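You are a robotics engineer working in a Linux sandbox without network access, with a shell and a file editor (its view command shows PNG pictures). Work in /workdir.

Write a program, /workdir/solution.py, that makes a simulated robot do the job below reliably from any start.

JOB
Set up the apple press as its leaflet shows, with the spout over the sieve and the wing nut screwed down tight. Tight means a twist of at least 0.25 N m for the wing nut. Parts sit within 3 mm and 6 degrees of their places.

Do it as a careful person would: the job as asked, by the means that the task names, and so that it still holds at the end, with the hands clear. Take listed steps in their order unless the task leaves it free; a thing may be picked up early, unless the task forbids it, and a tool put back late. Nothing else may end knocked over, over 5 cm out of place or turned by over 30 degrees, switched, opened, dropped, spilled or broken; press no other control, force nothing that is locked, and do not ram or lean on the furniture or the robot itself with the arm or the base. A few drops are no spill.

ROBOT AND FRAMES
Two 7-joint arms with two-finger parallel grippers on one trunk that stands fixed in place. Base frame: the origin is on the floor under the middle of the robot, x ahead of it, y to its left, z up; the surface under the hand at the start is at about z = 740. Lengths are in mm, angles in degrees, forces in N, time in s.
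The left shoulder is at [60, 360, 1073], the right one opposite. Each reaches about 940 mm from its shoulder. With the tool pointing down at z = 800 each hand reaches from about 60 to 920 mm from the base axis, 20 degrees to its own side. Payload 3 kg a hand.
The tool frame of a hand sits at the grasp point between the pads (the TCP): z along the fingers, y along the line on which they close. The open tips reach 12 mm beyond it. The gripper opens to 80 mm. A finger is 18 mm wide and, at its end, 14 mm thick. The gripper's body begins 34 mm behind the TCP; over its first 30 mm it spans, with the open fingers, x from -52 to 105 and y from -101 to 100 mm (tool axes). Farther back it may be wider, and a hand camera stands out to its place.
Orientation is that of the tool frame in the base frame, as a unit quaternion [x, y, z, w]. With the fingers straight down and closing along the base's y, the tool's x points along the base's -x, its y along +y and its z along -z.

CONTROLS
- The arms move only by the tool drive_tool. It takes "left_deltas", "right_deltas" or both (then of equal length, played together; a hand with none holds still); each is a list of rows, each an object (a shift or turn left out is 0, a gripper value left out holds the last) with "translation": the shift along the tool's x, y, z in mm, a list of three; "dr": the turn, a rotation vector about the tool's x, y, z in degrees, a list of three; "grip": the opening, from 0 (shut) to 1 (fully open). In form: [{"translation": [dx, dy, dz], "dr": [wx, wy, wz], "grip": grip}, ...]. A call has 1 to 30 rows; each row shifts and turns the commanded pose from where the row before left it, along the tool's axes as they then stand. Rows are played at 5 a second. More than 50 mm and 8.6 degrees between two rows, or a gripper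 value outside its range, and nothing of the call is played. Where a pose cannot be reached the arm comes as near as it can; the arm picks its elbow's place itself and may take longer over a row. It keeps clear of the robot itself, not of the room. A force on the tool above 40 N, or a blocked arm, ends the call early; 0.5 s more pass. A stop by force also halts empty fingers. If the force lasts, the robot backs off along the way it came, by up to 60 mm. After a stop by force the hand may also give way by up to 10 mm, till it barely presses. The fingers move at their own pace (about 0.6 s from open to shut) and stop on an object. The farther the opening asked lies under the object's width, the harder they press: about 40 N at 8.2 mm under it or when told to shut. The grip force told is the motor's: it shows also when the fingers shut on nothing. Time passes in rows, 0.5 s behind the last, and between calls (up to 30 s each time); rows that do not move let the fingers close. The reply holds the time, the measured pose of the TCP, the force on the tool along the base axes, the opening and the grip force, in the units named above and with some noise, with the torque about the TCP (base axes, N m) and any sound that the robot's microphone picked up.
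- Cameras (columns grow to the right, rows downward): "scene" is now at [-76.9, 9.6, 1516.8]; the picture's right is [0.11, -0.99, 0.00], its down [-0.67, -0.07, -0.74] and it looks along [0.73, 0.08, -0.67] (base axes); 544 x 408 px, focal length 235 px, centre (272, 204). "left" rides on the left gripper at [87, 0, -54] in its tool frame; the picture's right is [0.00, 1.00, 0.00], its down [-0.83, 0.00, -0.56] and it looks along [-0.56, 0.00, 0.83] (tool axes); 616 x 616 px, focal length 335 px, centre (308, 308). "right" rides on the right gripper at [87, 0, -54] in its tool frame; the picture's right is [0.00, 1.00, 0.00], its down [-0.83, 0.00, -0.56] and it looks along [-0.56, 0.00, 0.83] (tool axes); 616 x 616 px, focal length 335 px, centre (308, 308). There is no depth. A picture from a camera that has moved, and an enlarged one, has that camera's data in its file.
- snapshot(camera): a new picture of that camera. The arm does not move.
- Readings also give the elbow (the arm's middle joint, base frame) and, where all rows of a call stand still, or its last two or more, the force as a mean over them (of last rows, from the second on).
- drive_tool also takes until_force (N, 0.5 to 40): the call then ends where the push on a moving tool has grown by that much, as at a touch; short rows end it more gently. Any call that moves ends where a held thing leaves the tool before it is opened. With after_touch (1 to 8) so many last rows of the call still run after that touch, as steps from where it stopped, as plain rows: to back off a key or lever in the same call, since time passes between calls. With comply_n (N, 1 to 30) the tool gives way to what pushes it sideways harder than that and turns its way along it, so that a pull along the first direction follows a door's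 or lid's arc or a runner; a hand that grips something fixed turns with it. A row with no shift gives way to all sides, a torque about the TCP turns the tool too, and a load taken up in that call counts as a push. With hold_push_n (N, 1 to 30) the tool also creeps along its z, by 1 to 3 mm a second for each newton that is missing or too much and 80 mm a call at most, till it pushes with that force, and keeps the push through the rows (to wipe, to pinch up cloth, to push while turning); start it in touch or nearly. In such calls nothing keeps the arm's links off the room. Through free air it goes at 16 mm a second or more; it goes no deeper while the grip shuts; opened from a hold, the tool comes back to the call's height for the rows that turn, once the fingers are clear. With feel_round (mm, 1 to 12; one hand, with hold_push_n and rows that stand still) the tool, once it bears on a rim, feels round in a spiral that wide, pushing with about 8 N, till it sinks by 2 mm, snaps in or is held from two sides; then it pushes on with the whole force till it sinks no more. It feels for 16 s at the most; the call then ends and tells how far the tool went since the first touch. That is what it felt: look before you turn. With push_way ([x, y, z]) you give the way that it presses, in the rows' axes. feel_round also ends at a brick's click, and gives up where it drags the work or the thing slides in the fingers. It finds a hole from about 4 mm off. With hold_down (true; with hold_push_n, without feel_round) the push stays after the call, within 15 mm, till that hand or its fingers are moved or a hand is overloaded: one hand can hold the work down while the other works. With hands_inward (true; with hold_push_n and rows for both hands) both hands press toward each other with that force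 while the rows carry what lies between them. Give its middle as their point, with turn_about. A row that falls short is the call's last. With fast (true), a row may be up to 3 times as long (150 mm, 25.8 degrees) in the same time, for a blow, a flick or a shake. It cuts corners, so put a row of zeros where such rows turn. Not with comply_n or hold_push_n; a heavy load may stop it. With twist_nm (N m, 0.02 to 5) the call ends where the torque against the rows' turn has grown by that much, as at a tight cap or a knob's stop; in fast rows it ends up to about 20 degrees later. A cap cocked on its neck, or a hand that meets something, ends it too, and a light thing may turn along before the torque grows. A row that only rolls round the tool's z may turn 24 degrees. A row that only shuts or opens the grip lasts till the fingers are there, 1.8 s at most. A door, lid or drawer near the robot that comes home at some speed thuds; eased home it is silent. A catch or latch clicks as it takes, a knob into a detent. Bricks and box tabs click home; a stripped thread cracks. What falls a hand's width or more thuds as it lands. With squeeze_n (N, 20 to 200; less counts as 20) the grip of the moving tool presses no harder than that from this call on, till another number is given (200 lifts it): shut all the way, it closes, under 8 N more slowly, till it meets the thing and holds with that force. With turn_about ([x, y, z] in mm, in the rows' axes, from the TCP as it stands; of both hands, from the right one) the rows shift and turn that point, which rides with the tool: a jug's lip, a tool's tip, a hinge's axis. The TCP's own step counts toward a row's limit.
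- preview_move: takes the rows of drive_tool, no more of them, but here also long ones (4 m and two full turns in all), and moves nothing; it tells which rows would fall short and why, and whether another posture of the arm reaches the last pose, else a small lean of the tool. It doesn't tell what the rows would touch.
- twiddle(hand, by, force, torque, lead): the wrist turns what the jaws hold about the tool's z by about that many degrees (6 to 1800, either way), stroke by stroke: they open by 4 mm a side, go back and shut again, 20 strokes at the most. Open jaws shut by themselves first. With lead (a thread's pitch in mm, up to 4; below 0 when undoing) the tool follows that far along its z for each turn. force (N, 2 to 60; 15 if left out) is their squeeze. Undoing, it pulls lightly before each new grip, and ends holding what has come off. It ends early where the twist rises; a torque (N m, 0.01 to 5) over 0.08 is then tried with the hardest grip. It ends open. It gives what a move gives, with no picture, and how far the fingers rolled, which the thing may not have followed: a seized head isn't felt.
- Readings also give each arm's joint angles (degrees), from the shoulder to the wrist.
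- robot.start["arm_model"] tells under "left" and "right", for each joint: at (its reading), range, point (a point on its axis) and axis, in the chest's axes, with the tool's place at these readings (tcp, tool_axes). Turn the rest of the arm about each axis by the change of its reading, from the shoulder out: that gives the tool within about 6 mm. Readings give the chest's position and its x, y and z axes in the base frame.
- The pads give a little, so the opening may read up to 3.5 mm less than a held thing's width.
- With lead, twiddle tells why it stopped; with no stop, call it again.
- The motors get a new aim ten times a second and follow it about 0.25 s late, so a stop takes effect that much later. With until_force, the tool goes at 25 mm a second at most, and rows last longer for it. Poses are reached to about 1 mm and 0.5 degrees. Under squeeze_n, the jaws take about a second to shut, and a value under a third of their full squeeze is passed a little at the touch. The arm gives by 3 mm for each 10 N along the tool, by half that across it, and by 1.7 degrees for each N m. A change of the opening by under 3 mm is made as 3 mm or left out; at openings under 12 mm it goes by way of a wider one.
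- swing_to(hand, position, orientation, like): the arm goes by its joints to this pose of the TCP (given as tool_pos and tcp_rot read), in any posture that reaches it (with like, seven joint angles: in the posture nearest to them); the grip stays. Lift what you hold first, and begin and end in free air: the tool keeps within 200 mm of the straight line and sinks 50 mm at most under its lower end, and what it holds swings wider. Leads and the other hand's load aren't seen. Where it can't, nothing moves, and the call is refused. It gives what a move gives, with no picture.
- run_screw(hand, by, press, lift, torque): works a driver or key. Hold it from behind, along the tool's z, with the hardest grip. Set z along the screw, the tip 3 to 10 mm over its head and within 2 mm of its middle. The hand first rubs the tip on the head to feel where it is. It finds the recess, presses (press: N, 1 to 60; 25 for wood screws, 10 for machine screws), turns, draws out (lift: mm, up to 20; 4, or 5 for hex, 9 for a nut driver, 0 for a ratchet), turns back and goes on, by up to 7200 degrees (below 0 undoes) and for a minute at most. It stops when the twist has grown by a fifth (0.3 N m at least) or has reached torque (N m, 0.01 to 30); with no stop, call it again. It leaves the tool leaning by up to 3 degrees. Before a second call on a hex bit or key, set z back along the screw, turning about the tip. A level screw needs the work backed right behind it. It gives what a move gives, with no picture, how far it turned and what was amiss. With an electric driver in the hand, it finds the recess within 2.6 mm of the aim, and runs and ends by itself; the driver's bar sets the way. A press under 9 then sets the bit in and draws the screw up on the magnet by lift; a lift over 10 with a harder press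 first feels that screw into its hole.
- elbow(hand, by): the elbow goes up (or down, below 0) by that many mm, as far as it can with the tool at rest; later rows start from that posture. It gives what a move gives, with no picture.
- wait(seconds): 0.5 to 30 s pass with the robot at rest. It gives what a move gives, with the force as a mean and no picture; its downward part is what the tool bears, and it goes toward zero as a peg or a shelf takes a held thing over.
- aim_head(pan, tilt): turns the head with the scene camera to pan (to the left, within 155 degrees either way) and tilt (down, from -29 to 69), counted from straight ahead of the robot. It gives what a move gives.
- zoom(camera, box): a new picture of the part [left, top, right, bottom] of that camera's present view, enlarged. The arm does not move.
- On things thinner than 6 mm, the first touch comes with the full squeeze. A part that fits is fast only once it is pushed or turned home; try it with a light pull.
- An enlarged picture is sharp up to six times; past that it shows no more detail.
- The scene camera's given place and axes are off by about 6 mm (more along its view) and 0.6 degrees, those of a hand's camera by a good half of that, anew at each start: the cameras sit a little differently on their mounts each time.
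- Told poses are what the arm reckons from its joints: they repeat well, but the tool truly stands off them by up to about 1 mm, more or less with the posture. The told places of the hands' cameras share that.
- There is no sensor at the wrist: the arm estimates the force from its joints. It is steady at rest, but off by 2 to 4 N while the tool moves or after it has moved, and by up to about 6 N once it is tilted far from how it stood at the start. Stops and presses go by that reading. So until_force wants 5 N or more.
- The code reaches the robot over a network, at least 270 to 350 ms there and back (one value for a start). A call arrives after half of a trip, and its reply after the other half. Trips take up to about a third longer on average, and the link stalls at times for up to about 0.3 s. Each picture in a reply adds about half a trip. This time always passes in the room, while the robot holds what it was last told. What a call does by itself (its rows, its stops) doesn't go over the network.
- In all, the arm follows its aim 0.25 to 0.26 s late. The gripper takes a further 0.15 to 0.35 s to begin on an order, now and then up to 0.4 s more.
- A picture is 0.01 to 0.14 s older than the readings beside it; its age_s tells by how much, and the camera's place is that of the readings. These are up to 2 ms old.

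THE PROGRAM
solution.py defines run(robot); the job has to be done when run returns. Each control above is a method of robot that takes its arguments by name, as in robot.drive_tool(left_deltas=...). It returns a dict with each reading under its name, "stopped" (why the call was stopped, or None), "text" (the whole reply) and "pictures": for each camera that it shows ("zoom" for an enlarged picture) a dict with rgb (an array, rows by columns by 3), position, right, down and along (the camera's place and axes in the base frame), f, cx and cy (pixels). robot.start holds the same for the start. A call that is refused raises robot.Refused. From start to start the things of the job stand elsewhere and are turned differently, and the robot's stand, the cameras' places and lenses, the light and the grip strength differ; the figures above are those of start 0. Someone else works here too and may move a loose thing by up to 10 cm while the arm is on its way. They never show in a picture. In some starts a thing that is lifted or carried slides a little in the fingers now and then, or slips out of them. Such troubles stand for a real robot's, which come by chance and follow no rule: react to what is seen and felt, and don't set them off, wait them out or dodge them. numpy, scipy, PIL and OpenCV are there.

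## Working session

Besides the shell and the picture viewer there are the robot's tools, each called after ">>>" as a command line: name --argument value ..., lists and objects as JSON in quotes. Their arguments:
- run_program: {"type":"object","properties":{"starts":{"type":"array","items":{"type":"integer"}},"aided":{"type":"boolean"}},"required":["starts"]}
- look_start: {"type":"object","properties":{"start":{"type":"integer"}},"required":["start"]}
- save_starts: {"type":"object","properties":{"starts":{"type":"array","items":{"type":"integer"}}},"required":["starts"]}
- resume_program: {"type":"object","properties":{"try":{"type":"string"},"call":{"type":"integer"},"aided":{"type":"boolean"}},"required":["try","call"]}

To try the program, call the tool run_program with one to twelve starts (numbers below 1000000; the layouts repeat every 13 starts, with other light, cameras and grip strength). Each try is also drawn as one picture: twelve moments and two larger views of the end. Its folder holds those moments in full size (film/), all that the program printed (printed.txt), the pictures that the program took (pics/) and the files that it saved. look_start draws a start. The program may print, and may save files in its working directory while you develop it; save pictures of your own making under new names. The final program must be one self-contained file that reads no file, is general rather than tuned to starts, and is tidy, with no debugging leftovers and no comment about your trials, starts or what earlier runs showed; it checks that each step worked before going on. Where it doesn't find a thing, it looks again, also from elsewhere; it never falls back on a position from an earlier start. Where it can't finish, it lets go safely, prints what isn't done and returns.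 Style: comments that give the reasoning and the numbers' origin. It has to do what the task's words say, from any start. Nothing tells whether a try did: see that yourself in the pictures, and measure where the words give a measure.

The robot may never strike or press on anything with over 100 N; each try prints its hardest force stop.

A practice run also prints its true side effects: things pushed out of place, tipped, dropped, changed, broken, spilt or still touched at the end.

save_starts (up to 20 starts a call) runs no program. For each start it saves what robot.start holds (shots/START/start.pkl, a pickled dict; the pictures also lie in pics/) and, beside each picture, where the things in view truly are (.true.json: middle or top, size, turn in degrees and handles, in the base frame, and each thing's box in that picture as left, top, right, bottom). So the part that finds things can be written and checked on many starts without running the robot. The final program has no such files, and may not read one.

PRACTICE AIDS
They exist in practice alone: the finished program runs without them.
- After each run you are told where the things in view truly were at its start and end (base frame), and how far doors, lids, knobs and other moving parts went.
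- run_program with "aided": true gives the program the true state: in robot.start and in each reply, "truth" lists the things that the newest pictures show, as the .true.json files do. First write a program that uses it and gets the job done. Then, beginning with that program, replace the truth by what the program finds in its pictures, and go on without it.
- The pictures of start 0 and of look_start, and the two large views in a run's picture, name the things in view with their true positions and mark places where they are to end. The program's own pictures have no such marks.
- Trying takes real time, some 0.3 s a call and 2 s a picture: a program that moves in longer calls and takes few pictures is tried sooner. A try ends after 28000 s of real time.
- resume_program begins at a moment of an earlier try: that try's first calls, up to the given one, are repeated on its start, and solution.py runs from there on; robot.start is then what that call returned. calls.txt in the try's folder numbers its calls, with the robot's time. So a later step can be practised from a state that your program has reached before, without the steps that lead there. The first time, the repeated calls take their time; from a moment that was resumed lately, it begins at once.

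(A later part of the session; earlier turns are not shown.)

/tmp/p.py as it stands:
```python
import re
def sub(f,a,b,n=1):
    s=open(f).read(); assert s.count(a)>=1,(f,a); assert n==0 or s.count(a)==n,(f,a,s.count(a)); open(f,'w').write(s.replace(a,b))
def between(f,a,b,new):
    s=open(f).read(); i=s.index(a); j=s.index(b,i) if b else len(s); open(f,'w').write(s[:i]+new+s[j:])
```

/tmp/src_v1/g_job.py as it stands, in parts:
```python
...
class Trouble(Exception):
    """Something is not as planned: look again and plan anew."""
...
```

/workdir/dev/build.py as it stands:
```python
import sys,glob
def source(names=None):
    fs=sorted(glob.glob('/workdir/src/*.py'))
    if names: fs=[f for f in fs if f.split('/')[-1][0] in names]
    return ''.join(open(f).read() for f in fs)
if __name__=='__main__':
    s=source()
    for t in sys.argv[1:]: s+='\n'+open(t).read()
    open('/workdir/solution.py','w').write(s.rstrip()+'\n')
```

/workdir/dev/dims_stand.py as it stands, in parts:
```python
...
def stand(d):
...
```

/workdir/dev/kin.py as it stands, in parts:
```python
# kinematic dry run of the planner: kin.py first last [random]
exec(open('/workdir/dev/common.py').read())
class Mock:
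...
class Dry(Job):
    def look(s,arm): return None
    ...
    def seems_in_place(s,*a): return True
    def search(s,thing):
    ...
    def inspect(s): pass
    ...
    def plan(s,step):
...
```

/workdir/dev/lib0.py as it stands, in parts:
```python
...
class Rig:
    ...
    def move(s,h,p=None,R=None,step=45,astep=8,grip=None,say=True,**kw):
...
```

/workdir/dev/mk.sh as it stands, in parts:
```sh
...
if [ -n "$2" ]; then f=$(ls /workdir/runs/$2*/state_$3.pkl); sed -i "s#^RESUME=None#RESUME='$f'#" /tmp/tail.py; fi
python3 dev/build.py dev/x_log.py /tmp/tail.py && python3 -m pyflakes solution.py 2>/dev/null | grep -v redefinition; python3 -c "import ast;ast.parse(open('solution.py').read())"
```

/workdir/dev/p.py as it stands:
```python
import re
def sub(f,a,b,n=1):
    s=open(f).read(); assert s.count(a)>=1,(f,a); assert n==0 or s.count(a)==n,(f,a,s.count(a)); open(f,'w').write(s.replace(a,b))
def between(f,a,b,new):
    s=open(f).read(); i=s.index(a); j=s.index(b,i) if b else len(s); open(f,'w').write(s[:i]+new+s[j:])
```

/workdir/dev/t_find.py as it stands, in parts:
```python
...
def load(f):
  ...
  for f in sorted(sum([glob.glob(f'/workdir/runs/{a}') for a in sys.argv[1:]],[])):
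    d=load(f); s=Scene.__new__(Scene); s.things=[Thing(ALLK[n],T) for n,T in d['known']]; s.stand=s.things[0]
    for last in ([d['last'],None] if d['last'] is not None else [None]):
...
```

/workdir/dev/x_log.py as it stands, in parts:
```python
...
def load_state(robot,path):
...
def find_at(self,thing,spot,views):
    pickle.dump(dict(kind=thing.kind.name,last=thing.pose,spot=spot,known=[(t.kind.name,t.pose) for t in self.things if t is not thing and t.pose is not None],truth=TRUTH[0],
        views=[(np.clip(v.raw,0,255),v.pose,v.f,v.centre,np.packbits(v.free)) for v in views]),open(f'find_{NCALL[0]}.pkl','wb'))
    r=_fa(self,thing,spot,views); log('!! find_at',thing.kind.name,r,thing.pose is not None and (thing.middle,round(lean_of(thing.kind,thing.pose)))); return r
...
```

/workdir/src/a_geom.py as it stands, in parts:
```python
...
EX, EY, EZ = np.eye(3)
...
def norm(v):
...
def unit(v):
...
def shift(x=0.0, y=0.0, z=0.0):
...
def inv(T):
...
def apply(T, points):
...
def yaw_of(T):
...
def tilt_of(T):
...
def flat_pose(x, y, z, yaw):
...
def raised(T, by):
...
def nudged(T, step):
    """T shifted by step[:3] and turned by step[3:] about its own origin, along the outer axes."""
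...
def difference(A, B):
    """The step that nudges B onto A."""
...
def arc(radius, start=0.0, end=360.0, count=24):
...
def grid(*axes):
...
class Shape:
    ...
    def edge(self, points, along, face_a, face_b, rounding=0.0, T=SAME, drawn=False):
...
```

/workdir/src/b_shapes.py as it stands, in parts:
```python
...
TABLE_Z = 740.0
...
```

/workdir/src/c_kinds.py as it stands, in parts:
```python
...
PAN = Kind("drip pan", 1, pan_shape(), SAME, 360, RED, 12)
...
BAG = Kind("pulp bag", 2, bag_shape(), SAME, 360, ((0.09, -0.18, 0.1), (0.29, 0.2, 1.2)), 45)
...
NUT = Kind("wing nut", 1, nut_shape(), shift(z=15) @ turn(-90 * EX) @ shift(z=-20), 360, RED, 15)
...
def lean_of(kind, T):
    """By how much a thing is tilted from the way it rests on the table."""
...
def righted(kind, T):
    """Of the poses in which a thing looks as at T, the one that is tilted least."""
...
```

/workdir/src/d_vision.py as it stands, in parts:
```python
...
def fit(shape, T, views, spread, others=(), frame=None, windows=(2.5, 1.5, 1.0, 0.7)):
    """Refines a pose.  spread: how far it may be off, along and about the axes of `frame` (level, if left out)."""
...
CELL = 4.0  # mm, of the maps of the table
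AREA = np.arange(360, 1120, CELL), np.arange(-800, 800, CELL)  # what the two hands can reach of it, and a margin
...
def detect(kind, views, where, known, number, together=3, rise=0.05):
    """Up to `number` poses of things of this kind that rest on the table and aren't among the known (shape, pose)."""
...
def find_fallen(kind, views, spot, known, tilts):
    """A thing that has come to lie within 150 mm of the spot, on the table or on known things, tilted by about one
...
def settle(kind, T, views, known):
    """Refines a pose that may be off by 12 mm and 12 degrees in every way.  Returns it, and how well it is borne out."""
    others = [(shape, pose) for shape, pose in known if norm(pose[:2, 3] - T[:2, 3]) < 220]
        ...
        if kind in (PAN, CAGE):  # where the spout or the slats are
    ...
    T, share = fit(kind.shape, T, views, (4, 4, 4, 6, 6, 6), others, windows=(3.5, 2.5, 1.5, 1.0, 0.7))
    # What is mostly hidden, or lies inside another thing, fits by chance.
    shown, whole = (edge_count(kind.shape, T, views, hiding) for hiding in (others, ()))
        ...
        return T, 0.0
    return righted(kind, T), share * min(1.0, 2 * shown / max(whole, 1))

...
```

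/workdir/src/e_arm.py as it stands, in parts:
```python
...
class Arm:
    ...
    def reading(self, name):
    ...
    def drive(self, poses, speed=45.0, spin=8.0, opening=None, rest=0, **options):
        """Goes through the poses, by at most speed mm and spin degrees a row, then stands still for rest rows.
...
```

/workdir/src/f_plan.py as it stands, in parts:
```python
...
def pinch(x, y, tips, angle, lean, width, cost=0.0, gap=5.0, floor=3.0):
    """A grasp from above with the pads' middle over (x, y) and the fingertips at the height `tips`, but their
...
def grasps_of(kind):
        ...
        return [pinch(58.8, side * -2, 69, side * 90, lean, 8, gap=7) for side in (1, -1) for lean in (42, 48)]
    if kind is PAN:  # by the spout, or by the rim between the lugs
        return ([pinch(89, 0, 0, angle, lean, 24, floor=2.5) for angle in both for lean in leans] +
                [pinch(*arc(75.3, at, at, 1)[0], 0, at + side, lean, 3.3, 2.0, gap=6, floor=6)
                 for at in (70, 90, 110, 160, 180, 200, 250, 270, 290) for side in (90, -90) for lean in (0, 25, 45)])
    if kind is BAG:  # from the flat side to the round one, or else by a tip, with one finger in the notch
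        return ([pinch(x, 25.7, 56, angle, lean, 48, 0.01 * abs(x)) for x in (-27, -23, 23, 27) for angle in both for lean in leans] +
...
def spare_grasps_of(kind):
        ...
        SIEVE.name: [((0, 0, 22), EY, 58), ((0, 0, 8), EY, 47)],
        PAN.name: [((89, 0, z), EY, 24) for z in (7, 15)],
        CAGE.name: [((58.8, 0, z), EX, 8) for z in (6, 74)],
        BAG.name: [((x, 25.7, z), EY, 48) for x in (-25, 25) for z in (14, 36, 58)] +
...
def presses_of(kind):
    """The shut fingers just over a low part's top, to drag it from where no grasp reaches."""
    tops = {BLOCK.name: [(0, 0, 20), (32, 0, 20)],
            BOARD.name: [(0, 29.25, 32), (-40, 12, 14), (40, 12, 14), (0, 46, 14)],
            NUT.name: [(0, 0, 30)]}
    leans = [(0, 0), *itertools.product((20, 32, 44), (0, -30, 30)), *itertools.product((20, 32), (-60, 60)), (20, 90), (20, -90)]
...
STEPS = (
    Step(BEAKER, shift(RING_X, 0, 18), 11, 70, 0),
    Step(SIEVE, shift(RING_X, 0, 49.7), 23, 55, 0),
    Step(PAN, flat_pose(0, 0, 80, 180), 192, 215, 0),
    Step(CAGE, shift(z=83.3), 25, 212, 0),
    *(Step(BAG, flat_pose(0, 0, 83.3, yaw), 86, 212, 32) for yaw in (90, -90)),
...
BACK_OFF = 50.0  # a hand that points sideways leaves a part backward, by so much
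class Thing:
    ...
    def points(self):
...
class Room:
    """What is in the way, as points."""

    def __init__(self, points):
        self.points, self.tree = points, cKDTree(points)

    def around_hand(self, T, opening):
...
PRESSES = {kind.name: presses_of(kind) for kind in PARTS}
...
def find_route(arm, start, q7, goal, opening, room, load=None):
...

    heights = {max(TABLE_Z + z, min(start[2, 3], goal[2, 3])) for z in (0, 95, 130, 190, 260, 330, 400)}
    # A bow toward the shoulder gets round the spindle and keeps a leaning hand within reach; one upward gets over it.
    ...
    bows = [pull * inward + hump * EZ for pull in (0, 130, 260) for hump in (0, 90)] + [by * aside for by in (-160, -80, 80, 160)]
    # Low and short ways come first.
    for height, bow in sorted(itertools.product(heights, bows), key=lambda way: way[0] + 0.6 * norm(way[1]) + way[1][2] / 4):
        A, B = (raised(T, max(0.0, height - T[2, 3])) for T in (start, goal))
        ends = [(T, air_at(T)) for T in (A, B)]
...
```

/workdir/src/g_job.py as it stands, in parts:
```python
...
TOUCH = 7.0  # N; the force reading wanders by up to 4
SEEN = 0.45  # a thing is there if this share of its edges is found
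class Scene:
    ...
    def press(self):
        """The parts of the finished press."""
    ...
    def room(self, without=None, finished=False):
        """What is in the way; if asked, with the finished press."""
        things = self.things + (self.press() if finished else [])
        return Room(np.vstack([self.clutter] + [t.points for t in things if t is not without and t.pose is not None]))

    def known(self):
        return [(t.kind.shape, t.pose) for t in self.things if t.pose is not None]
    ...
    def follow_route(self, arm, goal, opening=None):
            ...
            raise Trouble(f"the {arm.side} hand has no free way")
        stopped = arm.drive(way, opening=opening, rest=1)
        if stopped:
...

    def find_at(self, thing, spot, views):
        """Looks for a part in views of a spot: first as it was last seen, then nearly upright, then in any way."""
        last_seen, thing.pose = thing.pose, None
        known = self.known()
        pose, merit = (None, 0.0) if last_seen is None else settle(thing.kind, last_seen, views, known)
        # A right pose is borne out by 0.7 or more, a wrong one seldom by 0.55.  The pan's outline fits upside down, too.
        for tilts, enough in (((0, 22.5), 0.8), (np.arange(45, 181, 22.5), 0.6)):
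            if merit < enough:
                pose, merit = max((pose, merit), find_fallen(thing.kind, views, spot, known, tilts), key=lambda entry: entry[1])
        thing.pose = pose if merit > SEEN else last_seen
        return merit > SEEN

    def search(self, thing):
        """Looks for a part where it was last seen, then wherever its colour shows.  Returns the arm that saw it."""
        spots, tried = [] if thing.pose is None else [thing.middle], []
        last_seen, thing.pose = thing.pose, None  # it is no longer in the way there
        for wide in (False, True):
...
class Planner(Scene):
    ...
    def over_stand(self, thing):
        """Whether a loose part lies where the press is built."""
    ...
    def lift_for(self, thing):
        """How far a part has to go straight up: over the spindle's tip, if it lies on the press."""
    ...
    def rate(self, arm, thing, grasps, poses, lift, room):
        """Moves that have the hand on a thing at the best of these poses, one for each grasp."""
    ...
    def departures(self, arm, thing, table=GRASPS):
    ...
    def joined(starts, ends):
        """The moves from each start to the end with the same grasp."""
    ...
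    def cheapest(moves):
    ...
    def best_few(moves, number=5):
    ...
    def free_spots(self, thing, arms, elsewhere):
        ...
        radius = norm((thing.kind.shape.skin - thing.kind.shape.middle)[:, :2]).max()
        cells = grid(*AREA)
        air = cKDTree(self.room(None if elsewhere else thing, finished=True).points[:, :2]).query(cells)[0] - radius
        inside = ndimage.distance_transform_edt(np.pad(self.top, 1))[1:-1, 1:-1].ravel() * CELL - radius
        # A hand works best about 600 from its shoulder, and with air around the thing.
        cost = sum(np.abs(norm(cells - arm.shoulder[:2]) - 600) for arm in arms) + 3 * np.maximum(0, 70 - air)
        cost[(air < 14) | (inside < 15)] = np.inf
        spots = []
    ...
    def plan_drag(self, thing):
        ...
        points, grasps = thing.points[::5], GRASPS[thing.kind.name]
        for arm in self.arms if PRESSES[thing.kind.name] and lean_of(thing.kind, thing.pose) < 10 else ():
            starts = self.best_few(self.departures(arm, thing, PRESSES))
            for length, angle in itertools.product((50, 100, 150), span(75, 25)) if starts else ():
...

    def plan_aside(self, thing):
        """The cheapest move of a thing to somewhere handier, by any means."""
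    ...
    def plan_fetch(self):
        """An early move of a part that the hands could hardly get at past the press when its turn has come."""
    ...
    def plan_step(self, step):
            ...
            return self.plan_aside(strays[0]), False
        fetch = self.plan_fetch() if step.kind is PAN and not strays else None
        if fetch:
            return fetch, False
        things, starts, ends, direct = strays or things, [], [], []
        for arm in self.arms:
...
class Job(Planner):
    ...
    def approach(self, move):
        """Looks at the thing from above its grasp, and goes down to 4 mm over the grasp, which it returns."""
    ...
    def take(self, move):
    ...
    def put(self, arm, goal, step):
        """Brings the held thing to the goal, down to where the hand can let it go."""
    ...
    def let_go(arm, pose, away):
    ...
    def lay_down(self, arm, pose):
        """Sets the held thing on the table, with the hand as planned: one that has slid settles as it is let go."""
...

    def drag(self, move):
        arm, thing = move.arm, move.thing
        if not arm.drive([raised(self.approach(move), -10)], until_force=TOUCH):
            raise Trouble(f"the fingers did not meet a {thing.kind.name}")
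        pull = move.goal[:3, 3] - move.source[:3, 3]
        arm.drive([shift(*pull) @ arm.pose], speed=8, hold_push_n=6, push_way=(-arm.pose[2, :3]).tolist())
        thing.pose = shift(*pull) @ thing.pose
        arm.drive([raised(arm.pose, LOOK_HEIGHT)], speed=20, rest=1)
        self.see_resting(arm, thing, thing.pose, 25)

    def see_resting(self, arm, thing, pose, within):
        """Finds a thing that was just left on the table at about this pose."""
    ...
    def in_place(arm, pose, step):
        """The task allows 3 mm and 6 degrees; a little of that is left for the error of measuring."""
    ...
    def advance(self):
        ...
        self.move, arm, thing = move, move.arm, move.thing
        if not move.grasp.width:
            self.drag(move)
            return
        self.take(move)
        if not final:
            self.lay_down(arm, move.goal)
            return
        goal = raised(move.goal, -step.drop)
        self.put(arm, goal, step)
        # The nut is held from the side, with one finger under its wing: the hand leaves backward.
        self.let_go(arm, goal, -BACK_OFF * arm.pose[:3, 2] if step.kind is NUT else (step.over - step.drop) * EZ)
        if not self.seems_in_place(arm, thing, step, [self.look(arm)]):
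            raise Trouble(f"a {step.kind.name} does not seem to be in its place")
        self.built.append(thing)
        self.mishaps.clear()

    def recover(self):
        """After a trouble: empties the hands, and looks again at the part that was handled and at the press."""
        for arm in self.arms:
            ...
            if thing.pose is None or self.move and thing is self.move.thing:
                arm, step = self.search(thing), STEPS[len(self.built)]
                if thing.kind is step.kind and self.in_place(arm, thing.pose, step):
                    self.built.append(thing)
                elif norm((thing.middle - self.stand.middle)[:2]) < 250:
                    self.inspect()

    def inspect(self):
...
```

View /tmp/m.png

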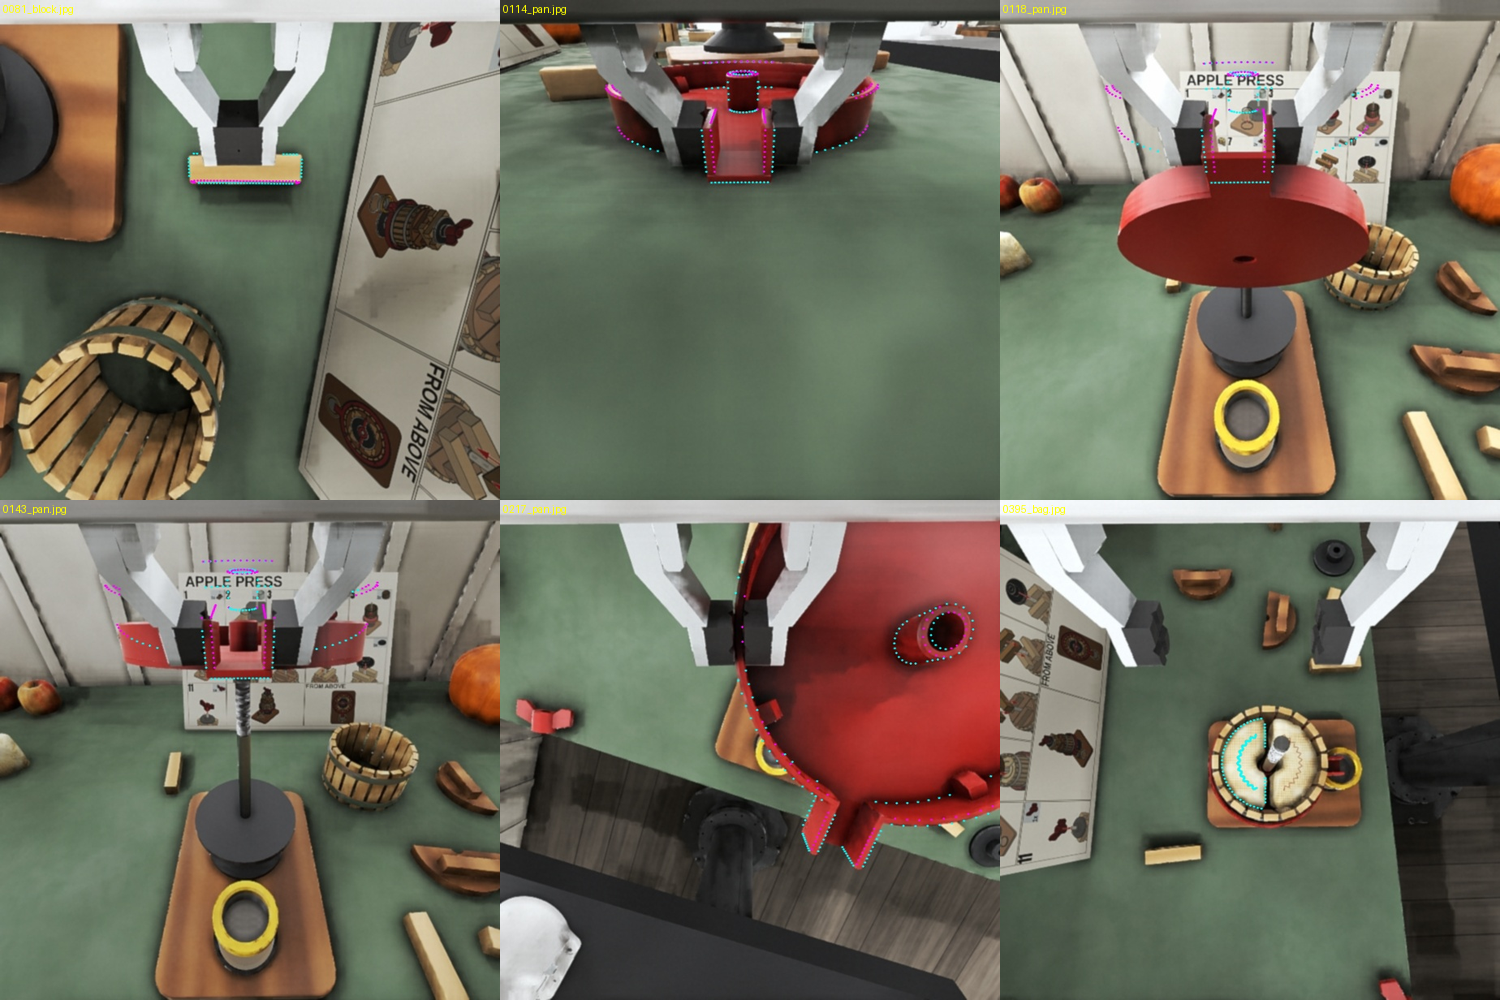

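```bash
cd /workdir && python3 - <<'EOF'
import sys; sys.path.insert(0,'/workdir/dev')
from p import *
f='src/f_plan.py'
# C: the rim first
sub(f,'''    if kind is PAN:  # by the spout, or by the rim between the lugs
        return ([pinch(89, 0, 0, angle, lean, 24, floor=2.5) for angle in both for lean in leans] +
                [pinch(*arc(75.3, at, at, 1)[0], 0, at + side, lean, 3.3, 2.0, gap=6, floor=6)
                 for at in (70, 90, 110, 160, 180, 200, 250, 270, 290) for side in (90, -90) for lean in (0, 25, 45)])
''','''    if kind is PAN:  # by the rim between the lugs; by the spout, its weight may turn it between the pads
        return [pinch(*arc(75.3, at, at, 1)[0], 0, at + side, lean, 3.3, gap=6, floor=6)
                for at in (70, 90, 110, 160, 180, 200, 250, 270, 290) for side in (90, -90) for lean in (0, 25, 40, 47)]
''')
sub(f,'''        PAN.name: [((89, 0, z), EY, 24) for z in (7, 15)],
''','''        PAN.name: [((89, 0, z), EY, 24) for z in (7, 15)] + [((x, y, 14), axis, 3.3, 6.0) for x, y, axis in
                                                             ((0, 75.3, EY), (0, -75.3, EY), (-75.3, 0, EX))],
''')
# D: presses on a bag
sub(f,'''    """The shut fingers just over a low part's top, to drag it from where no grasp reaches."""
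''','''    """The shut fingers just over a part's top, to drag it where no grasp fits."""
''')
sub(f,'''            NUT.name: [(0, 0, 30)]}''','''            NUT.name: [(0, 0, 30)], BAG.name: [(0, 33, 72), (-24, 20, 72), (24, 20, 72)]}''')
# A: loads stay over the table
sub(f,'''    """What is in the way, as points."""

    def __init__(self, points):
        self.points, self.tree = points, cKDTree(points)
''','''    """What is in the way, as points, and the cells of the table top."""

    def __init__(self, points, top=None):
        self.points, self.tree, self.top = points, cKDTree(points), top

    @cached_property
    def edge_map(self):
        return CELL * (ndimage.distance_transform_edt(np.pad(self.top, 1))[1:-1, 1:-1] - ndimage.distance_transform_edt(~self.top))

    def inside_edge(self, points):
        """How far inside the table's edge the points are."""
        cells = (points[:, :2] - (AREA[0][0], AREA[1][0])) / CELL
        return ndimage.map_coordinates(self.edge_map, cells.T, order=1, mode="nearest")
''')
sub(f,'''    heights = {max(''','''    def cost(way):
        """Low and short ways come first, and those from which a load that slips would stay on the table."""
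        height, bow = way
        risk = 0.0
        if load is not None:
            parts, (a, b) = np.linspace(0, 1, 9)[:, None], (apply(T, load.mean(0)) for T in (start, goal))
            inside = room.inside_edge(a + parts * (b - a) + np.sin(np.pi * parts) * bow)
            risk = np.maximum(np.minimum(a[0] * 0 + 120, inside[0] + parts[:, 0] * (inside[-1] - inside[0])) - inside, 0).max()
        return height + 0.6 * norm(bow) + bow[2] / 4 + 8 * risk

    heights = {max('''.replace('a[0] * 0 + ',''))
sub(f,'''    # Low and short ways come first.
    for height, bow in sorted(itertools.product(heights, bows), key=lambda way: way[0] + 0.6 * norm(way[1]) + way[1][2] / 4):
''','''    for height, bow in sorted(itertools.product(heights, bows), key=cost):
''')
f='src/g_job.py'
sub(f,'''if t is not without and t.pose is not None]))

    def known''','''if t is not without and t.pose is not None]), self.top)

    def known''')
sub(f,"stopped = arm.drive(way, opening=opening, rest=1)","stopped = arm.drive(way, 25 if arm.held else 45, opening=opening, rest=1)  # gently with a load")
sub(f,'''        cells = grid(*AREA)
        air = cKDTree(self.room(None if elsewhere else thing, finished=True).points[:, :2]).query(cells)[0] - radius
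        inside = ndimage.distance_transform_edt(np.pad(self.top, 1))[1:-1, 1:-1].ravel() * CELL - radius
        # A hand works best about 600 from its shoulder, and with air around the thing.
        cost = sum(np.abs(norm(cells - arm.shoulder[:2]) - 600) for arm in arms) + 3 * np.maximum(0, 70 - air)
''','''        cells, room = grid(*AREA), self.room(None if elsewhere else thing, finished=True)
        air, inside = cKDTree(room.points[:, :2]).query(cells)[0] - radius, room.inside_edge(cells) - radius
        # A hand works best about 600 from its shoulder, with air around the thing, and away from the table's edge.
        cost = sum(np.abs(norm(cells - arm.shoulder[:2]) - 600) for arm in arms)
        cost += 3 * np.maximum(0, 70 - air) + 3 * np.maximum(0, 90 - inside)
''')
# E
between(f,'    def find_at(self','    def search(self','''    def find_at(self, thing, spot, views):
        """Looks for a part in views of a spot: as it was last seen, resting nearby, nearly upright, and in any way."""
        last_seen, thing.pose = thing.pose, None
        kind, known = thing.kind, self.known()
        nearby = self.top & (norm(grid(*AREA) - spot[:2]) < 200).reshape(self.top.shape)
        guesses = ([] if last_seen is None else [last_seen]) + detect(kind, views, nearby, known, 1)
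        found = [(None, 0.0)] + [settle(kind, T, views, known) for T in guesses]
        # A right pose is borne out by 0.7 or more, a wrong one seldom by 0.55.  The pan's outline fits upside down, too.
        for tilts, enough in (((0, 22.5), 0.7), (np.arange(45, 181, 22.5), 0.6)):
            if max(merit for _, merit in found) < enough:
                found.append(find_fallen(kind, views, spot, known, tilts))
        pose, merit = max(found, key=lambda entry: entry[1])
        thing.pose = pose if merit > SEEN else last_seen
        return merit > SEEN

''')
# D
sub(f,'''        for arm in self.arms if PRESSES[thing.kind.name] and lean_of(thing.kind, thing.pose) < 10 else ():
''','''        for arm in self.arms if PRESSES[thing.kind.name] and not self.over_stand(thing) and lean_of(thing.kind, thing.pose) < 10 else ():
''')
sub(f,'''    def plan_aside(self''','''    def plan_nudge(self, thing, step):
        """No finger fits beside a bag that has sunk into the cage: it is dragged to its place by its top."""
        moves = []
        for arm in self.arms:
            place = arm.stand @ step.place
            miss = difference(place, thing.pose)
            if norm(miss[:3]) < 15:
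                goal = nudged(thing.pose, np.r_[miss[:2], 0, 0, 0, np.clip(miss[5], -25, 25)])
                starts = self.best_few(self.departures(arm, thing, PRESSES), 20)
                moves += self.joined(starts, self.rate(arm, thing, [m.grasp for m in starts], [goal], self.lift_for(thing), self.room(thing)))
        return self.cheapest(moves)

    def plan_aside(self''')
sub(f,'''        fetch = self.plan_fetch() if step.kind is PAN and not strays else None
        if fetch:
            return fetch, False
''','''        nudge = strays and step.kind is BAG and self.plan_nudge(strays[0], step)
        fetch = not strays and step.kind is PAN and self.plan_fetch()
        if nudge or fetch:
            return nudge or fetch, bool(nudge)
''')
between(f,'    def drag(self','    def see_resting','''    def drag(self, move):
        arm, thing = move.arm, move.thing
        if not arm.drive([raised(self.approach(move), -14)], until_force=TOUCH):
            raise Trouble(f"the fingers did not meet a {thing.kind.name}")
        arm.drive([move.goal @ inv(thing.pose) @ arm.pose], 8, 3, hold_push_n=6, push_way=(-arm.pose[2, :3]).tolist())
        thing.pose = move.goal
        arm.drive([raised(arm.pose, self.lift_for(thing))], speed=20, rest=1)
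        self.see_resting(arm, thing, thing.pose, 25)

''')
between(f,'''        if not move.grasp.width:
            self.drag(move)''','    def recover(self','''        if not move.grasp.width:
            self.drag(move)
        elif not final:
            self.take(move)
            self.lay_down(arm, move.goal)
        else:
            self.take(move)
            goal = raised(move.goal, -step.drop)
            self.put(arm, goal, step)
            # The nut is held from the side, with one finger under its wing: the hand leaves backward.
            self.let_go(arm, goal, -BACK_OFF * arm.pose[:3, 2] if step.kind is NUT else (step.over - step.drop) * EZ)
        if final:
            if not self.seems_in_place(arm, thing, step, [self.look(arm)]):
                raise Trouble(f"a {step.kind.name} does not seem to be in its place")
            self.built.append(thing)
            self.mishaps.clear()

''')
# G
sub(f,'''                arm, step = self.search(thing), STEPS[len(self.built)]
                if thing.kind is step.kind and self.in_place(arm, thing.pose, step):
                    self.built.append(thing)
                elif norm((thing.middle - self.stand.middle)[:2]) < 250:
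                    self.inspect()
''','''                arm, step = self.search(thing), STEPS[len(self.built)]
                if thing.kind is step.kind and self.in_place(arm, thing.pose, step):
                    self.built.append(thing)
        self.inspect()
''')
f='src/d_vision.py'
sub(f,'''    # What is mostly hidden, or''','''    T = righted(kind, T)
    if lean_of(kind, T) < 6 and abs(apply(T, kind.shape.skin)[:, 2].min() - TABLE_Z) < 5:  # it rests on the table
        resting = T @ inv(kind.rest)
        T = fit(kind.shape, flat_pose(*resting[:2, 3], TABLE_Z, yaw_of(resting)) @ kind.rest, views, (2, 2, 0.05, 0.01, 0.01, 3), others)[0]
    # What is mostly hidden, or''')
sub(f,"    return righted(kind, T), share * min(1.0, 2 * shown","    return T, share * min(1.0, 2 * shown")
sub('dev/t_find.py',"s.stand=s.things[0]","s.stand=s.things[0]; s.top=np.ones((len(AREA[0]),len(AREA[1])),bool)")
EOF
cd dev; (OMP_NUM_THREADS=1 timeout 560 python3 t_find.py '024_start46/find_*.pkl' '022_start3/find_*.pkl' 2>&1 | grep -o '02[0-9]_start.*\|Error.*' > /tmp/a.txt & OMP_NUM_THREADS=1 timeout 570 python3 kin.py 0 13 > /tmp/b.txt 2>&1; wait); cat /tmp/a.txt /tmp/b.txt | cut -c1-250
```

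```text
022_start3/find_102.pkl drip pan True True (array([603.97, 118.95, 831.25]), 0.4, -0.2) [606. 119. 831.] 2.2s
022_start3/find_102.pkl drip pan False True (array([603.98, 118.95, 831.25]), 0.4, -0.2) [606. 119. 831.] 6.4s
022_start3/find_246.pkl block True True (array([ 800.95, -428.18,  750.03]), 0.0, 11.2) [ 801. -428.  750.] 1.5s
022_start3/find_246.pkl block False True (array([ 800.95, -428.18,  750.03]), 0.0, 11.2) [ 801. -428.  750.] 0.9s
022_start3/find_272.pkl block True True (array([569.74, 121.84, 956.82]), 0.7, -86.7) [571. 122. 957.] 1.5s
022_start3/find_272.pkl block False True (array([569.74, 121.84, 956.82]), 0.7, 93.3) [571. 122. 957.] 3.3s
022_start3/find_324.pkl block True True (array([617.1 , 110.51, 956.82]), 1.9, -89.2) [618. 111. 957.] 1.4s
022_start3/find_324.pkl block False True (array([616.88, 110.48, 956.96]), 0.3, 90.8) [618. 111. 957.] 2.8s
024_start46/find_134.pkl drip pan True True (array([812.64, 656.25, 751.29]), 0.0, -179.7) [811. 657. 751.] 3.7s
024_start46/find_134.pkl drip pan False True (array([812.64, 656.25, 751.29]), 0.0, -179.7) [811. 657. 751.] 2.0s
024_start46/find_158.pkl drip pan True True (array([745.68, 323.64, 751.27]), 0.0, 150.1) [745. 324. 751.] 3.8s
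024_start46/find_158.pkl drip pan False True (array([745.68, 323.63, 751.27]), 0.0, 150.1) [745. 324. 751.] 2.2s
024_start46/find_180.pkl drip pan True False (array([624.48,  49.12, 937.64]), 0.3, 177.8) [669. 424. 751.] 33.2s
024_start46/find_180.pkl drip pan False False False [669. 424. 751.] 32.7s
024_start46/find_208.pkl drip pan False True (array([669.05, 423.1 , 751.18]), 0.0, 74.7) [669. 424. 751.] 3.2s
024_start46/find_240.pkl cage True True (array([ 705.09, -173.72,  780.14]), 0.0, -4.0) [ 705. -174.  780.] 2.5s
024_start46/find_240.pkl cage False True (array([ 705.09, -173.72,  780.14]), 0.0, -4.0) [ 705. -174.  780.] 1.5s
024_start46/find_269.pkl cage False False False [ 705. -174.  780.] 17.0s
024_start46/find_278.pkl cage False False False [ 705. -174.  780.] 16.4s
024_start46/find_287.pkl cage False False False [ 705. -174.  780.] 21.6s
024_start46/find_313.pkl cage False True (array([ 704.76, -173.71,  780.13]), 0.0, -3.9) [ 705. -174.  780.] 1.4s
024_start46/find_324.pkl cage False False False [ 705. -174.  780.] 17.6s
024_start46/find_334.pkl cage False True (array([ 704.75, -173.83,  780.09]), 0.0, -4.0) [ 705. -174.  780.] 1.5s
024_start46/find_404.pkl pulp bag True True (array([666.  ,  51.55, 859.62]), 1.2, -92.0) [666.  52. 859.] 2.3s
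024_start46/find_404.pkl pulp bag False True (array([652.81,  51.95, 908.06]), 136.5, 119.8) [666.  52. 859.] 35.8s
024_start46/find_91.pkl block True True (array([822.91,  33.42, 750.08]), 0.0, 6.0) [823.  34. 750.] 1.8s
024_start46/find_91.pkl block False True (array([822.92,  33.42, 750.08]), 0.0, 6.0) [823.  34. 750.] 1.1s
0 L0 ok 71s rows 1330 aside-cage@2:r0.9/0.5(12s) drag-block@2:r3.9/0.5(6s) drag-block@2:r23.1/0.3(9s) drag-block@2:r3.6/0.3(9s) aside-board@7:r2.7/0.5 
1 L1 ok 42s rows 1116 {'7 the left hand has no free way.': 1}
2 L3 ok 39s rows 1088 aside-bag@5:l4.3/3.2 
3 L10 ok 41s rows 1207 aside-pan@2:l2.1/0.0 aside-bag@5:l5.1/3.2 
4 L12 ok 34s rows 1017 
5 L2 ok 37s rows 1058 
6 L7 ok 50s rows 1209 drag-block@2:l4.9/0.5(10s) aside-block@11:l3.5/0.1 
7 L9 ok 48s rows 1210 noroute1 aside-pan@2:l2.1/0.0(11s) noroute1 aside-board@7:r1.6/0.2 
8 L11 ok 34s rows 1116 aside-bag@5:l1.9/0.3 
9 L5 ok 40s rows 1134 aside-board@7:r2.9/0.5 aside-nut@13:l2.1/0.2 
10 L4 ok 43s rows 1057 drag-block@11:r2.2/1.0 
11 L6 ok 47s rows 1052 drag-block@2:l21.1/0.8(8s) drag-block@2:l2.3/0.3(9s) 
12 L8 ok 38s rows 1102 
```

```bash
cd /workdir && python3 - <<'EOF'
import sys; sys.path.insert(0,'/workdir/dev')
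from p import *
f='src/g_job.py'
sub(f,'''        guesses = ([] if last_seen is None else [last_seen]) + detect(kind, views, nearby, known, 1)
''','''        guesses = ([] if last_seen is None else [last_seen]) + detect(kind, views, nearby, known, 1)
        guesses += [t.pose for t in self.press()[len(self.built):][:1] if t.kind is kind and norm((t.middle - spot)[:2]) < 150]
''')
sub(f,'"""Looks for a part in views of a spot: as it was last seen, resting nearby, nearly upright, and in any way."""','"""Looks for a part in views of a spot: as it was last seen, resting nearby, in its place, then lying anyhow."""')
sub('dev/t_find.py',"s.stand=s.things[0];","s.stand=s.things[0]; s.built=d.get('built',[0]*14);")
sub('dev/x_log.py',"spot=spot,known=","spot=spot,built=[0]*len(self.built),known=")
EOF
ls runs/024_start46/state_4* runs/024_start46/state_39*; bash dev/mk.sh x_run 024_start46 $(ls runs/024_start46/state_4* | head -1 | grep -o '[0-9]*.pkl' | cut -d. -f1); grep ^RESUME solution.py
```

```text
runs/024_start46/state_395.pkl
runs/024_start46/state_413.pkl
runs/024_start46/state_44.pkl
RESUME='/workdir/runs/024_start46/state_413.pkl'
```

>>> resume_program --try "024_start46" --call 413 --aided true

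```text
start 46: the program ran to its end; ended at 1623 s after 125 calls; force stops 0; side effects: none; picture: runs/025_start46/film.png
truly, at the start (base frame, mm): press stand middle [606.0, 54.0, 873.0], turned -91.0 degrees; juice beaker middle [515.0, 220.0, 765.0], turned -60.0 degrees; juice sieve middle [542.0, 338.0, 753.0], turned 28.0 degrees; drip pan middle [695.0, 268.0, 751.0], turned 164.0 degrees; slatted cage middle [757.0, -142.0, 780.0], turned -26.0 degrees; apple pulp bag middle [599.0, 532.0, 776.0], turned 110.0 degrees; half-moon board middle [596.0, -216.0, 756.0], turned 82.0 degrees; apple pulp bag middle [805.0, 498.0, 776.0], turned 78.0 degrees; half-moon board middle [736.0, -295.0, 756.0], turned -1.0 degrees; pressing block middle [823.0, 34.0, 750.0], turned 6.0 degrees; pressing block middle [507.0, -129.0, 750.0], turned 1.0 degrees; pressing block middle [510.0, -230.0, 750.0], turned 69.0 degrees; pressing block middle [612.0, -451.0, 750.0], turned 123.0 degrees; pressure plate middle [488.0, -348.0, 750.0], turned 0.0 degrees; wing nut middle [460.0, 396.0, 755.0], turned 96.0 degrees
truly, at the end (base frame, mm): press stand middle [606.0, 54.0, 873.0], turned -91.0 degrees; juice beaker middle [533.0, 55.0, 783.0], turned -106.0 degrees; juice sieve middle [533.0, 56.0, 803.0], turned -94.0 degrees; drip pan middle [624.0, 53.0, 831.0], turned -91.0 degrees; slatted cage middle [637.0, 54.0, 863.0], turned 161.0 degrees; apple pulp bag middle [666.0, 52.0, 859.0], turned -92.0 degrees; half-moon board middle [596.0, -216.0, 756.0], turned 82.0 degrees; apple pulp bag middle [608.0, 54.0, 859.0], turned 89.0 degrees; half-moon board middle [736.0, -295.0, 756.0], turned -1.0 degrees; pressing block middle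 [780.0, 175.0, 750.0], turned 4.0 degrees; pressing block middle [507.0, -129.0, 750.0], turned 1.0 degrees; pressing block middle [510.0, -230.0, 750.0], turned 69.0 degrees; pressing block middle [612.0, -451.0, 750.0], turned 123.0 degrees; pressure plate middle [488.0, -348.0, 750.0], turned 0.0 degrees; wing nut middle [460.0, 396.0, 755.0], turned 96.0 degrees; press leaflet middle [1003.0, -35.0, 873.0], turned -92.0 degrees
Looking again: a pulp bag does not seem to be in its place.
Looking again: a pulp bag does not seem to be in its place.
Looking again: a pulp bag does not seem to be in its place.
Looking again: a pulp bag does not seem to be in its place.
   ~~~~~~~~~~~~^^
  File "solution.py", line 2016, in g
    try: return f(self,*a,**k)
                ~^^^^^^^^^^^^^
  File "solution.py", line 1838, in advance
    raise Trouble(f"a {step.kind.name} does not seem to be in its place")
<run_path>.Trouble: a pulp bag does not seem to be in its place
```

```bash
cd /workdir && python3 dev/lg.py 025_start46 413 445 2 | grep -v 'err' | cut -c1-190
```

```text
# 025_start46
 414 t=1251 l n=30 p=[659.9,67.1,1123.4] F=[3.4,1.5,-0.4] o=0.0
 415 t=1252 l n=2 p=[659.4,66.7,1123.5] F=[2.1,0.2,0.1] o=0.0
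 416 t=1254 elbow l n=0 {'hand': 'left','by': 41.83272596780489} p=[659.3,66.7,1123.5] F=[1.6,-0.5,0.3] o=0.0
 417 fit bag share=0.94 d=[ 0.66 -0.17 0. -0. 0. -0.1 ] at=[640.15 52.82 823.11] yaw=-92.1 tilt=1.2
 418 t=1264 l n=6 u p=[660.3,66.2,918.5] F=[1.2,-0.1,0.6] o=0.0
 419 t=1265 l n=1 u p=[659.9,67.1,912.5] F=[0.4,0.9,0.3] o=0.0 STOP1 the force on the tool 
 420 t=1266 l n=1 {'hold_push_n': 6,'push_way': [-0.4374465445924384,0.28179440112437676,0.8539510736096592]} p=[657.0,67.3,913.2] F=[2.8,0.9,4.8] o=0.0
 421 t=1270 l n=12 p=[655.0,65.8,1118.4] F=[1.0,-2.6,-0.2] o=0.0
 422 fit bag share=0.95 d=[ 0.3 -0.22 0. 0. 0. 0.5 ] at=[640.08 52.55 823.11] yaw=-92.1 tilt=1.2
 423 fit bag share=0.96 d=[-0.01 -0.08 0. -0. 0. -0. ] at=[640.07 52.47 823.11] yaw=-92.2 tilt=1.2
 423 fit bag share=0.97 d=[-1.4 -0.06 0.39 0.03 1.13 0.02] at=[638.68 52.49 823.5 ] yaw=-92.1 tilt=0.4
 423 fit bag share=0.97 d=[-1.4 0.01 0.39 0.02 1.13 0.02] at=[638.67 52.48 823.5 ] yaw=-92.1 tilt=0.4
423 !! verdict pulp bag False [0.5 2.7 0.2] -1.0 0.4
423 TROUBLE advance a pulp bag does not seem to be in its place
423 == recover
423 == search pulp bag
 424 t=1275 l n=17 p=[669.1,145.4,1124.2] F=[0.9,-0.4,2.2] o=0.0
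 426 t=1279 l n=12 p=[582.7,93.8,1124.6] F=[1.7,-0.8,0.6] o=0.0
 428 t=1283 l n=12 p=[592.7,-5.9,1123.5] F=[0.2,-0.4,1.2] o=0.0
 429 t=1284 elbow l n=0 {'hand': 'left','by': 27.43973397308173} p=[592.7,-5.9,1124.2] F=[0.8,0.1,0.9] o=0.0
 431 t=1292 l n=30 p=[625.1,63.2,1136.5] F=[-1.1,-1.3,2.5] o=0.0
 432 t=1294 l n=5 p=[628.9,70.5,1136.8] F=[1.1,-1.3,1.7] o=0.0
433 !! find_at pulp bag True (array([665.48,51.88,859.15]),0)
433 !! verdict pulp bag False [ 0.4 3. -0.2] -1.1 0.3
433 == inspect
 434 t=1302 l n=18 p=[641.1,146.8,1124.6] F=[1.0,-0.3,0.0] o=0.0
 436 t=1306 l n=12 p=[553.1,96.1,1123.8] F=[0.0,-0.5,-0.1] o=0.0
 438 t=1310 l n=12 p=[561.3,-3.7,1124.3] F=[0.2,-1.1,2.4] o=0.0
 439 t=1311 elbow l n=0 {'hand': 'left','by': 21.10646181825723} p=[562.0,-2.8,1123.9] F=[-0.5,-0.2,0.9] o=0.0
 441 t=1319 l n=30 p=[594.8,64.8,1136.2] F=[1.0,-0.4,2.0] o=0.0
 442 t=1320 l n=5 p=[598.8,72.8,1137.0] F=[1.0,-1.0,1.5] o=0.0
 verdict sieve True [-0. 0.9 0.8] -0.0 0.2
 verdict drip pan True [ 0.4 0.5 -0.3] 0.2 0.6
 verdict cage True [ 1. 0.4 -0.4] -0.2 0.2
 verdict pulp bag True [-0.4 0.5 -0.4] -0.1 0.9
 444 t=1329 l n=30 p=[451.0,399.7,1110.2] F=[1.1,-0.6,1.4] o=0.0
 445 t=1335 swing l n=0 {'hand': 'left','position': [451.0,399.7,1110.2],'orientation': [0.0,1.0,-0.001,0.003],'like': [-6.924071582343439,-29.16781188244363,0.9550645925178717,141.934349473
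445 == drag pulp bag left g537 cost=1.4 from [639.15 52.77 823.06] yaw -92 to [636.01 52.85 823.06] yaw -91 cpu=26
```

```bash
cd /workdir && cat > /tmp/tail.py <<'EOF'
def run(robot):
    job=load_state(robot,'/workdir/runs/024_start46/state_413.pkl')
    step=STEPS[len(job.built)]; move,final=job.plan(step); arm,thing=move.arm,move.thing
    print(move.grasp.pose.round(2), tilt_of(move.source@move.grasp.pose))
    for extra,push in ((2,6),(4,6),(4,12),(7,12)):
        arm.drive([raised(job.approach(move),-14)],until_force=TOUCH)
        d=unit((move.goal-move.source)[:3,3]*(1,1,0)); T=arm.pose
        for k in range(1,3):
            arm.drive([shift(*d*(3+extra)*k/2)@T],1,3,rest=2,hold_push_n=push,push_way=(-arm.pose[2,:3]).tolist())
            print(extra,push,(arm.pose-T)[:3,3].round(1),arm.reading('wrist_force'))
        arm.drive([raised(arm.pose,150)],speed=20,rest=1); job.look(arm)
        c=[(t['centre'],t['yaw']) for t in TRUTH[0] if 'bag' in t['name'] or 'cage' in t['name']]; print(c)
        if max(x[0][0] for x in c)<664: break
EOF
python3 dev/build.py dev/x_log.py /tmp/tail.py
```

```text
(no output)
```

>>> resume_program --try "024_start46" --call 413 --aided true

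```text
start 46: the program ran to its end; ended at 1339 s after 37 calls; force stops 0; side effects: none; picture: runs/026_start46/film.png
truly, at the start (base frame, mm): press stand middle [606.0, 54.0, 873.0], turned -91.0 degrees; juice beaker middle [515.0, 220.0, 765.0], turned -60.0 degrees; juice sieve middle [542.0, 338.0, 753.0], turned 28.0 degrees; drip pan middle [695.0, 268.0, 751.0], turned 164.0 degrees; slatted cage middle [757.0, -142.0, 780.0], turned -26.0 degrees; apple pulp bag middle [599.0, 532.0, 776.0], turned 110.0 degrees; half-moon board middle [596.0, -216.0, 756.0], turned 82.0 degrees; apple pulp bag middle [805.0, 498.0, 776.0], turned 78.0 degrees; half-moon board middle [736.0, -295.0, 756.0], turned -1.0 degrees; pressing block middle [823.0, 34.0, 750.0], turned 6.0 degrees; pressing block middle [507.0, -129.0, 750.0], turned 1.0 degrees; pressing block middle [510.0, -230.0, 750.0], turned 69.0 degrees; pressing block middle [612.0, -451.0, 750.0], turned 123.0 degrees; pressure plate middle [488.0, -348.0, 750.0], turned 0.0 degrees; wing nut middle [460.0, 396.0, 755.0], turned 96.0 degrees
truly, at the end (base frame, mm): press stand middle [606.0, 54.0, 873.0], turned -91.0 degrees; juice beaker middle [533.0, 55.0, 783.0], turned -106.0 degrees; juice sieve middle [533.0, 56.0, 803.0], turned -94.0 degrees; drip pan middle [624.0, 53.0, 831.0], turned -91.0 degrees; slatted cage middle [635.0, 53.0, 863.0], turned 161.0 degrees; apple pulp bag middle [666.0, 53.0, 859.0], turned -91.0 degrees; half-moon board middle [596.0, -216.0, 756.0], turned 82.0 degrees; apple pulp bag middle [606.0, 54.0, 859.0], turned 89.0 degrees; half-moon board middle [736.0, -295.0, 756.0], turned -1.0 degrees; pressing block middle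 [780.0, 175.0, 750.0], turned 4.0 degrees; pressing block middle [507.0, -129.0, 750.0], turned 1.0 degrees; pressing block middle [510.0, -230.0, 750.0], turned 69.0 degrees; pressing block middle [612.0, -451.0, 750.0], turned 123.0 degrees; pressure plate middle [488.0, -348.0, 750.0], turned 0.0 degrees; wing nut middle [460.0, 396.0, 755.0], turned 96.0 degrees; press leaflet middle [1003.0, -35.0, 873.0], turned -92.0 degrees
[[  0.17  -0.91   0.37 -14.28]
 [ -0.87  -0.31  -0.37  21.23]
 [  0.46  -0.26  -0.85  91.9 ]
 [  0.     0.     0.     1.  ]] 148.53103696441684
2 6 [-1.8 -0.1  0. ] [ 2.  -2.1  6.8]
2 6 [-6.   0.2  1. ] [0.5 0.1 5.5]
[([637.0, 54.0, 863.0], 161.0), ([667.0, 52.0, 859.0], -92.0), ([608.0, 54.0, 859.0], 89.0)]
4 6 [-1.8  0.1  0.1] [ 2.5 -2.2  6.2]
4 6 [-7.3  0.6  0.7] [ 2.6 -4.1  6.5]
[([637.0, 54.0, 863.0], 161.0), ([667.0, 53.0, 859.0], -91.0), ([608.0, 54.0, 859.0], 88.0)]
4 12 [-1.   0.1 -0.1] [ 3.1  0.9 11.9]
4 12 [-8.3  0.4  0.8] [ 2.8 -0.2 12.5]
[([637.0, 53.0, 863.0], 161.0), ([668.0, 53.0, 859.0], -91.0), ([608.0, 54.0, 859.0], 89.0)]
7 12 [-3.3  0.   0.7] [ 3.1 -2.9 12.2]
7 12 [-9.2  0.1  1.2] [ 6.3 -4.8 12.3]
[([635.0, 53.0, 863.0], 161.0), ([666.0, 53.0, 859.0], -91.0), ([606.0, 54.0, 859.0], 89.0)]
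```

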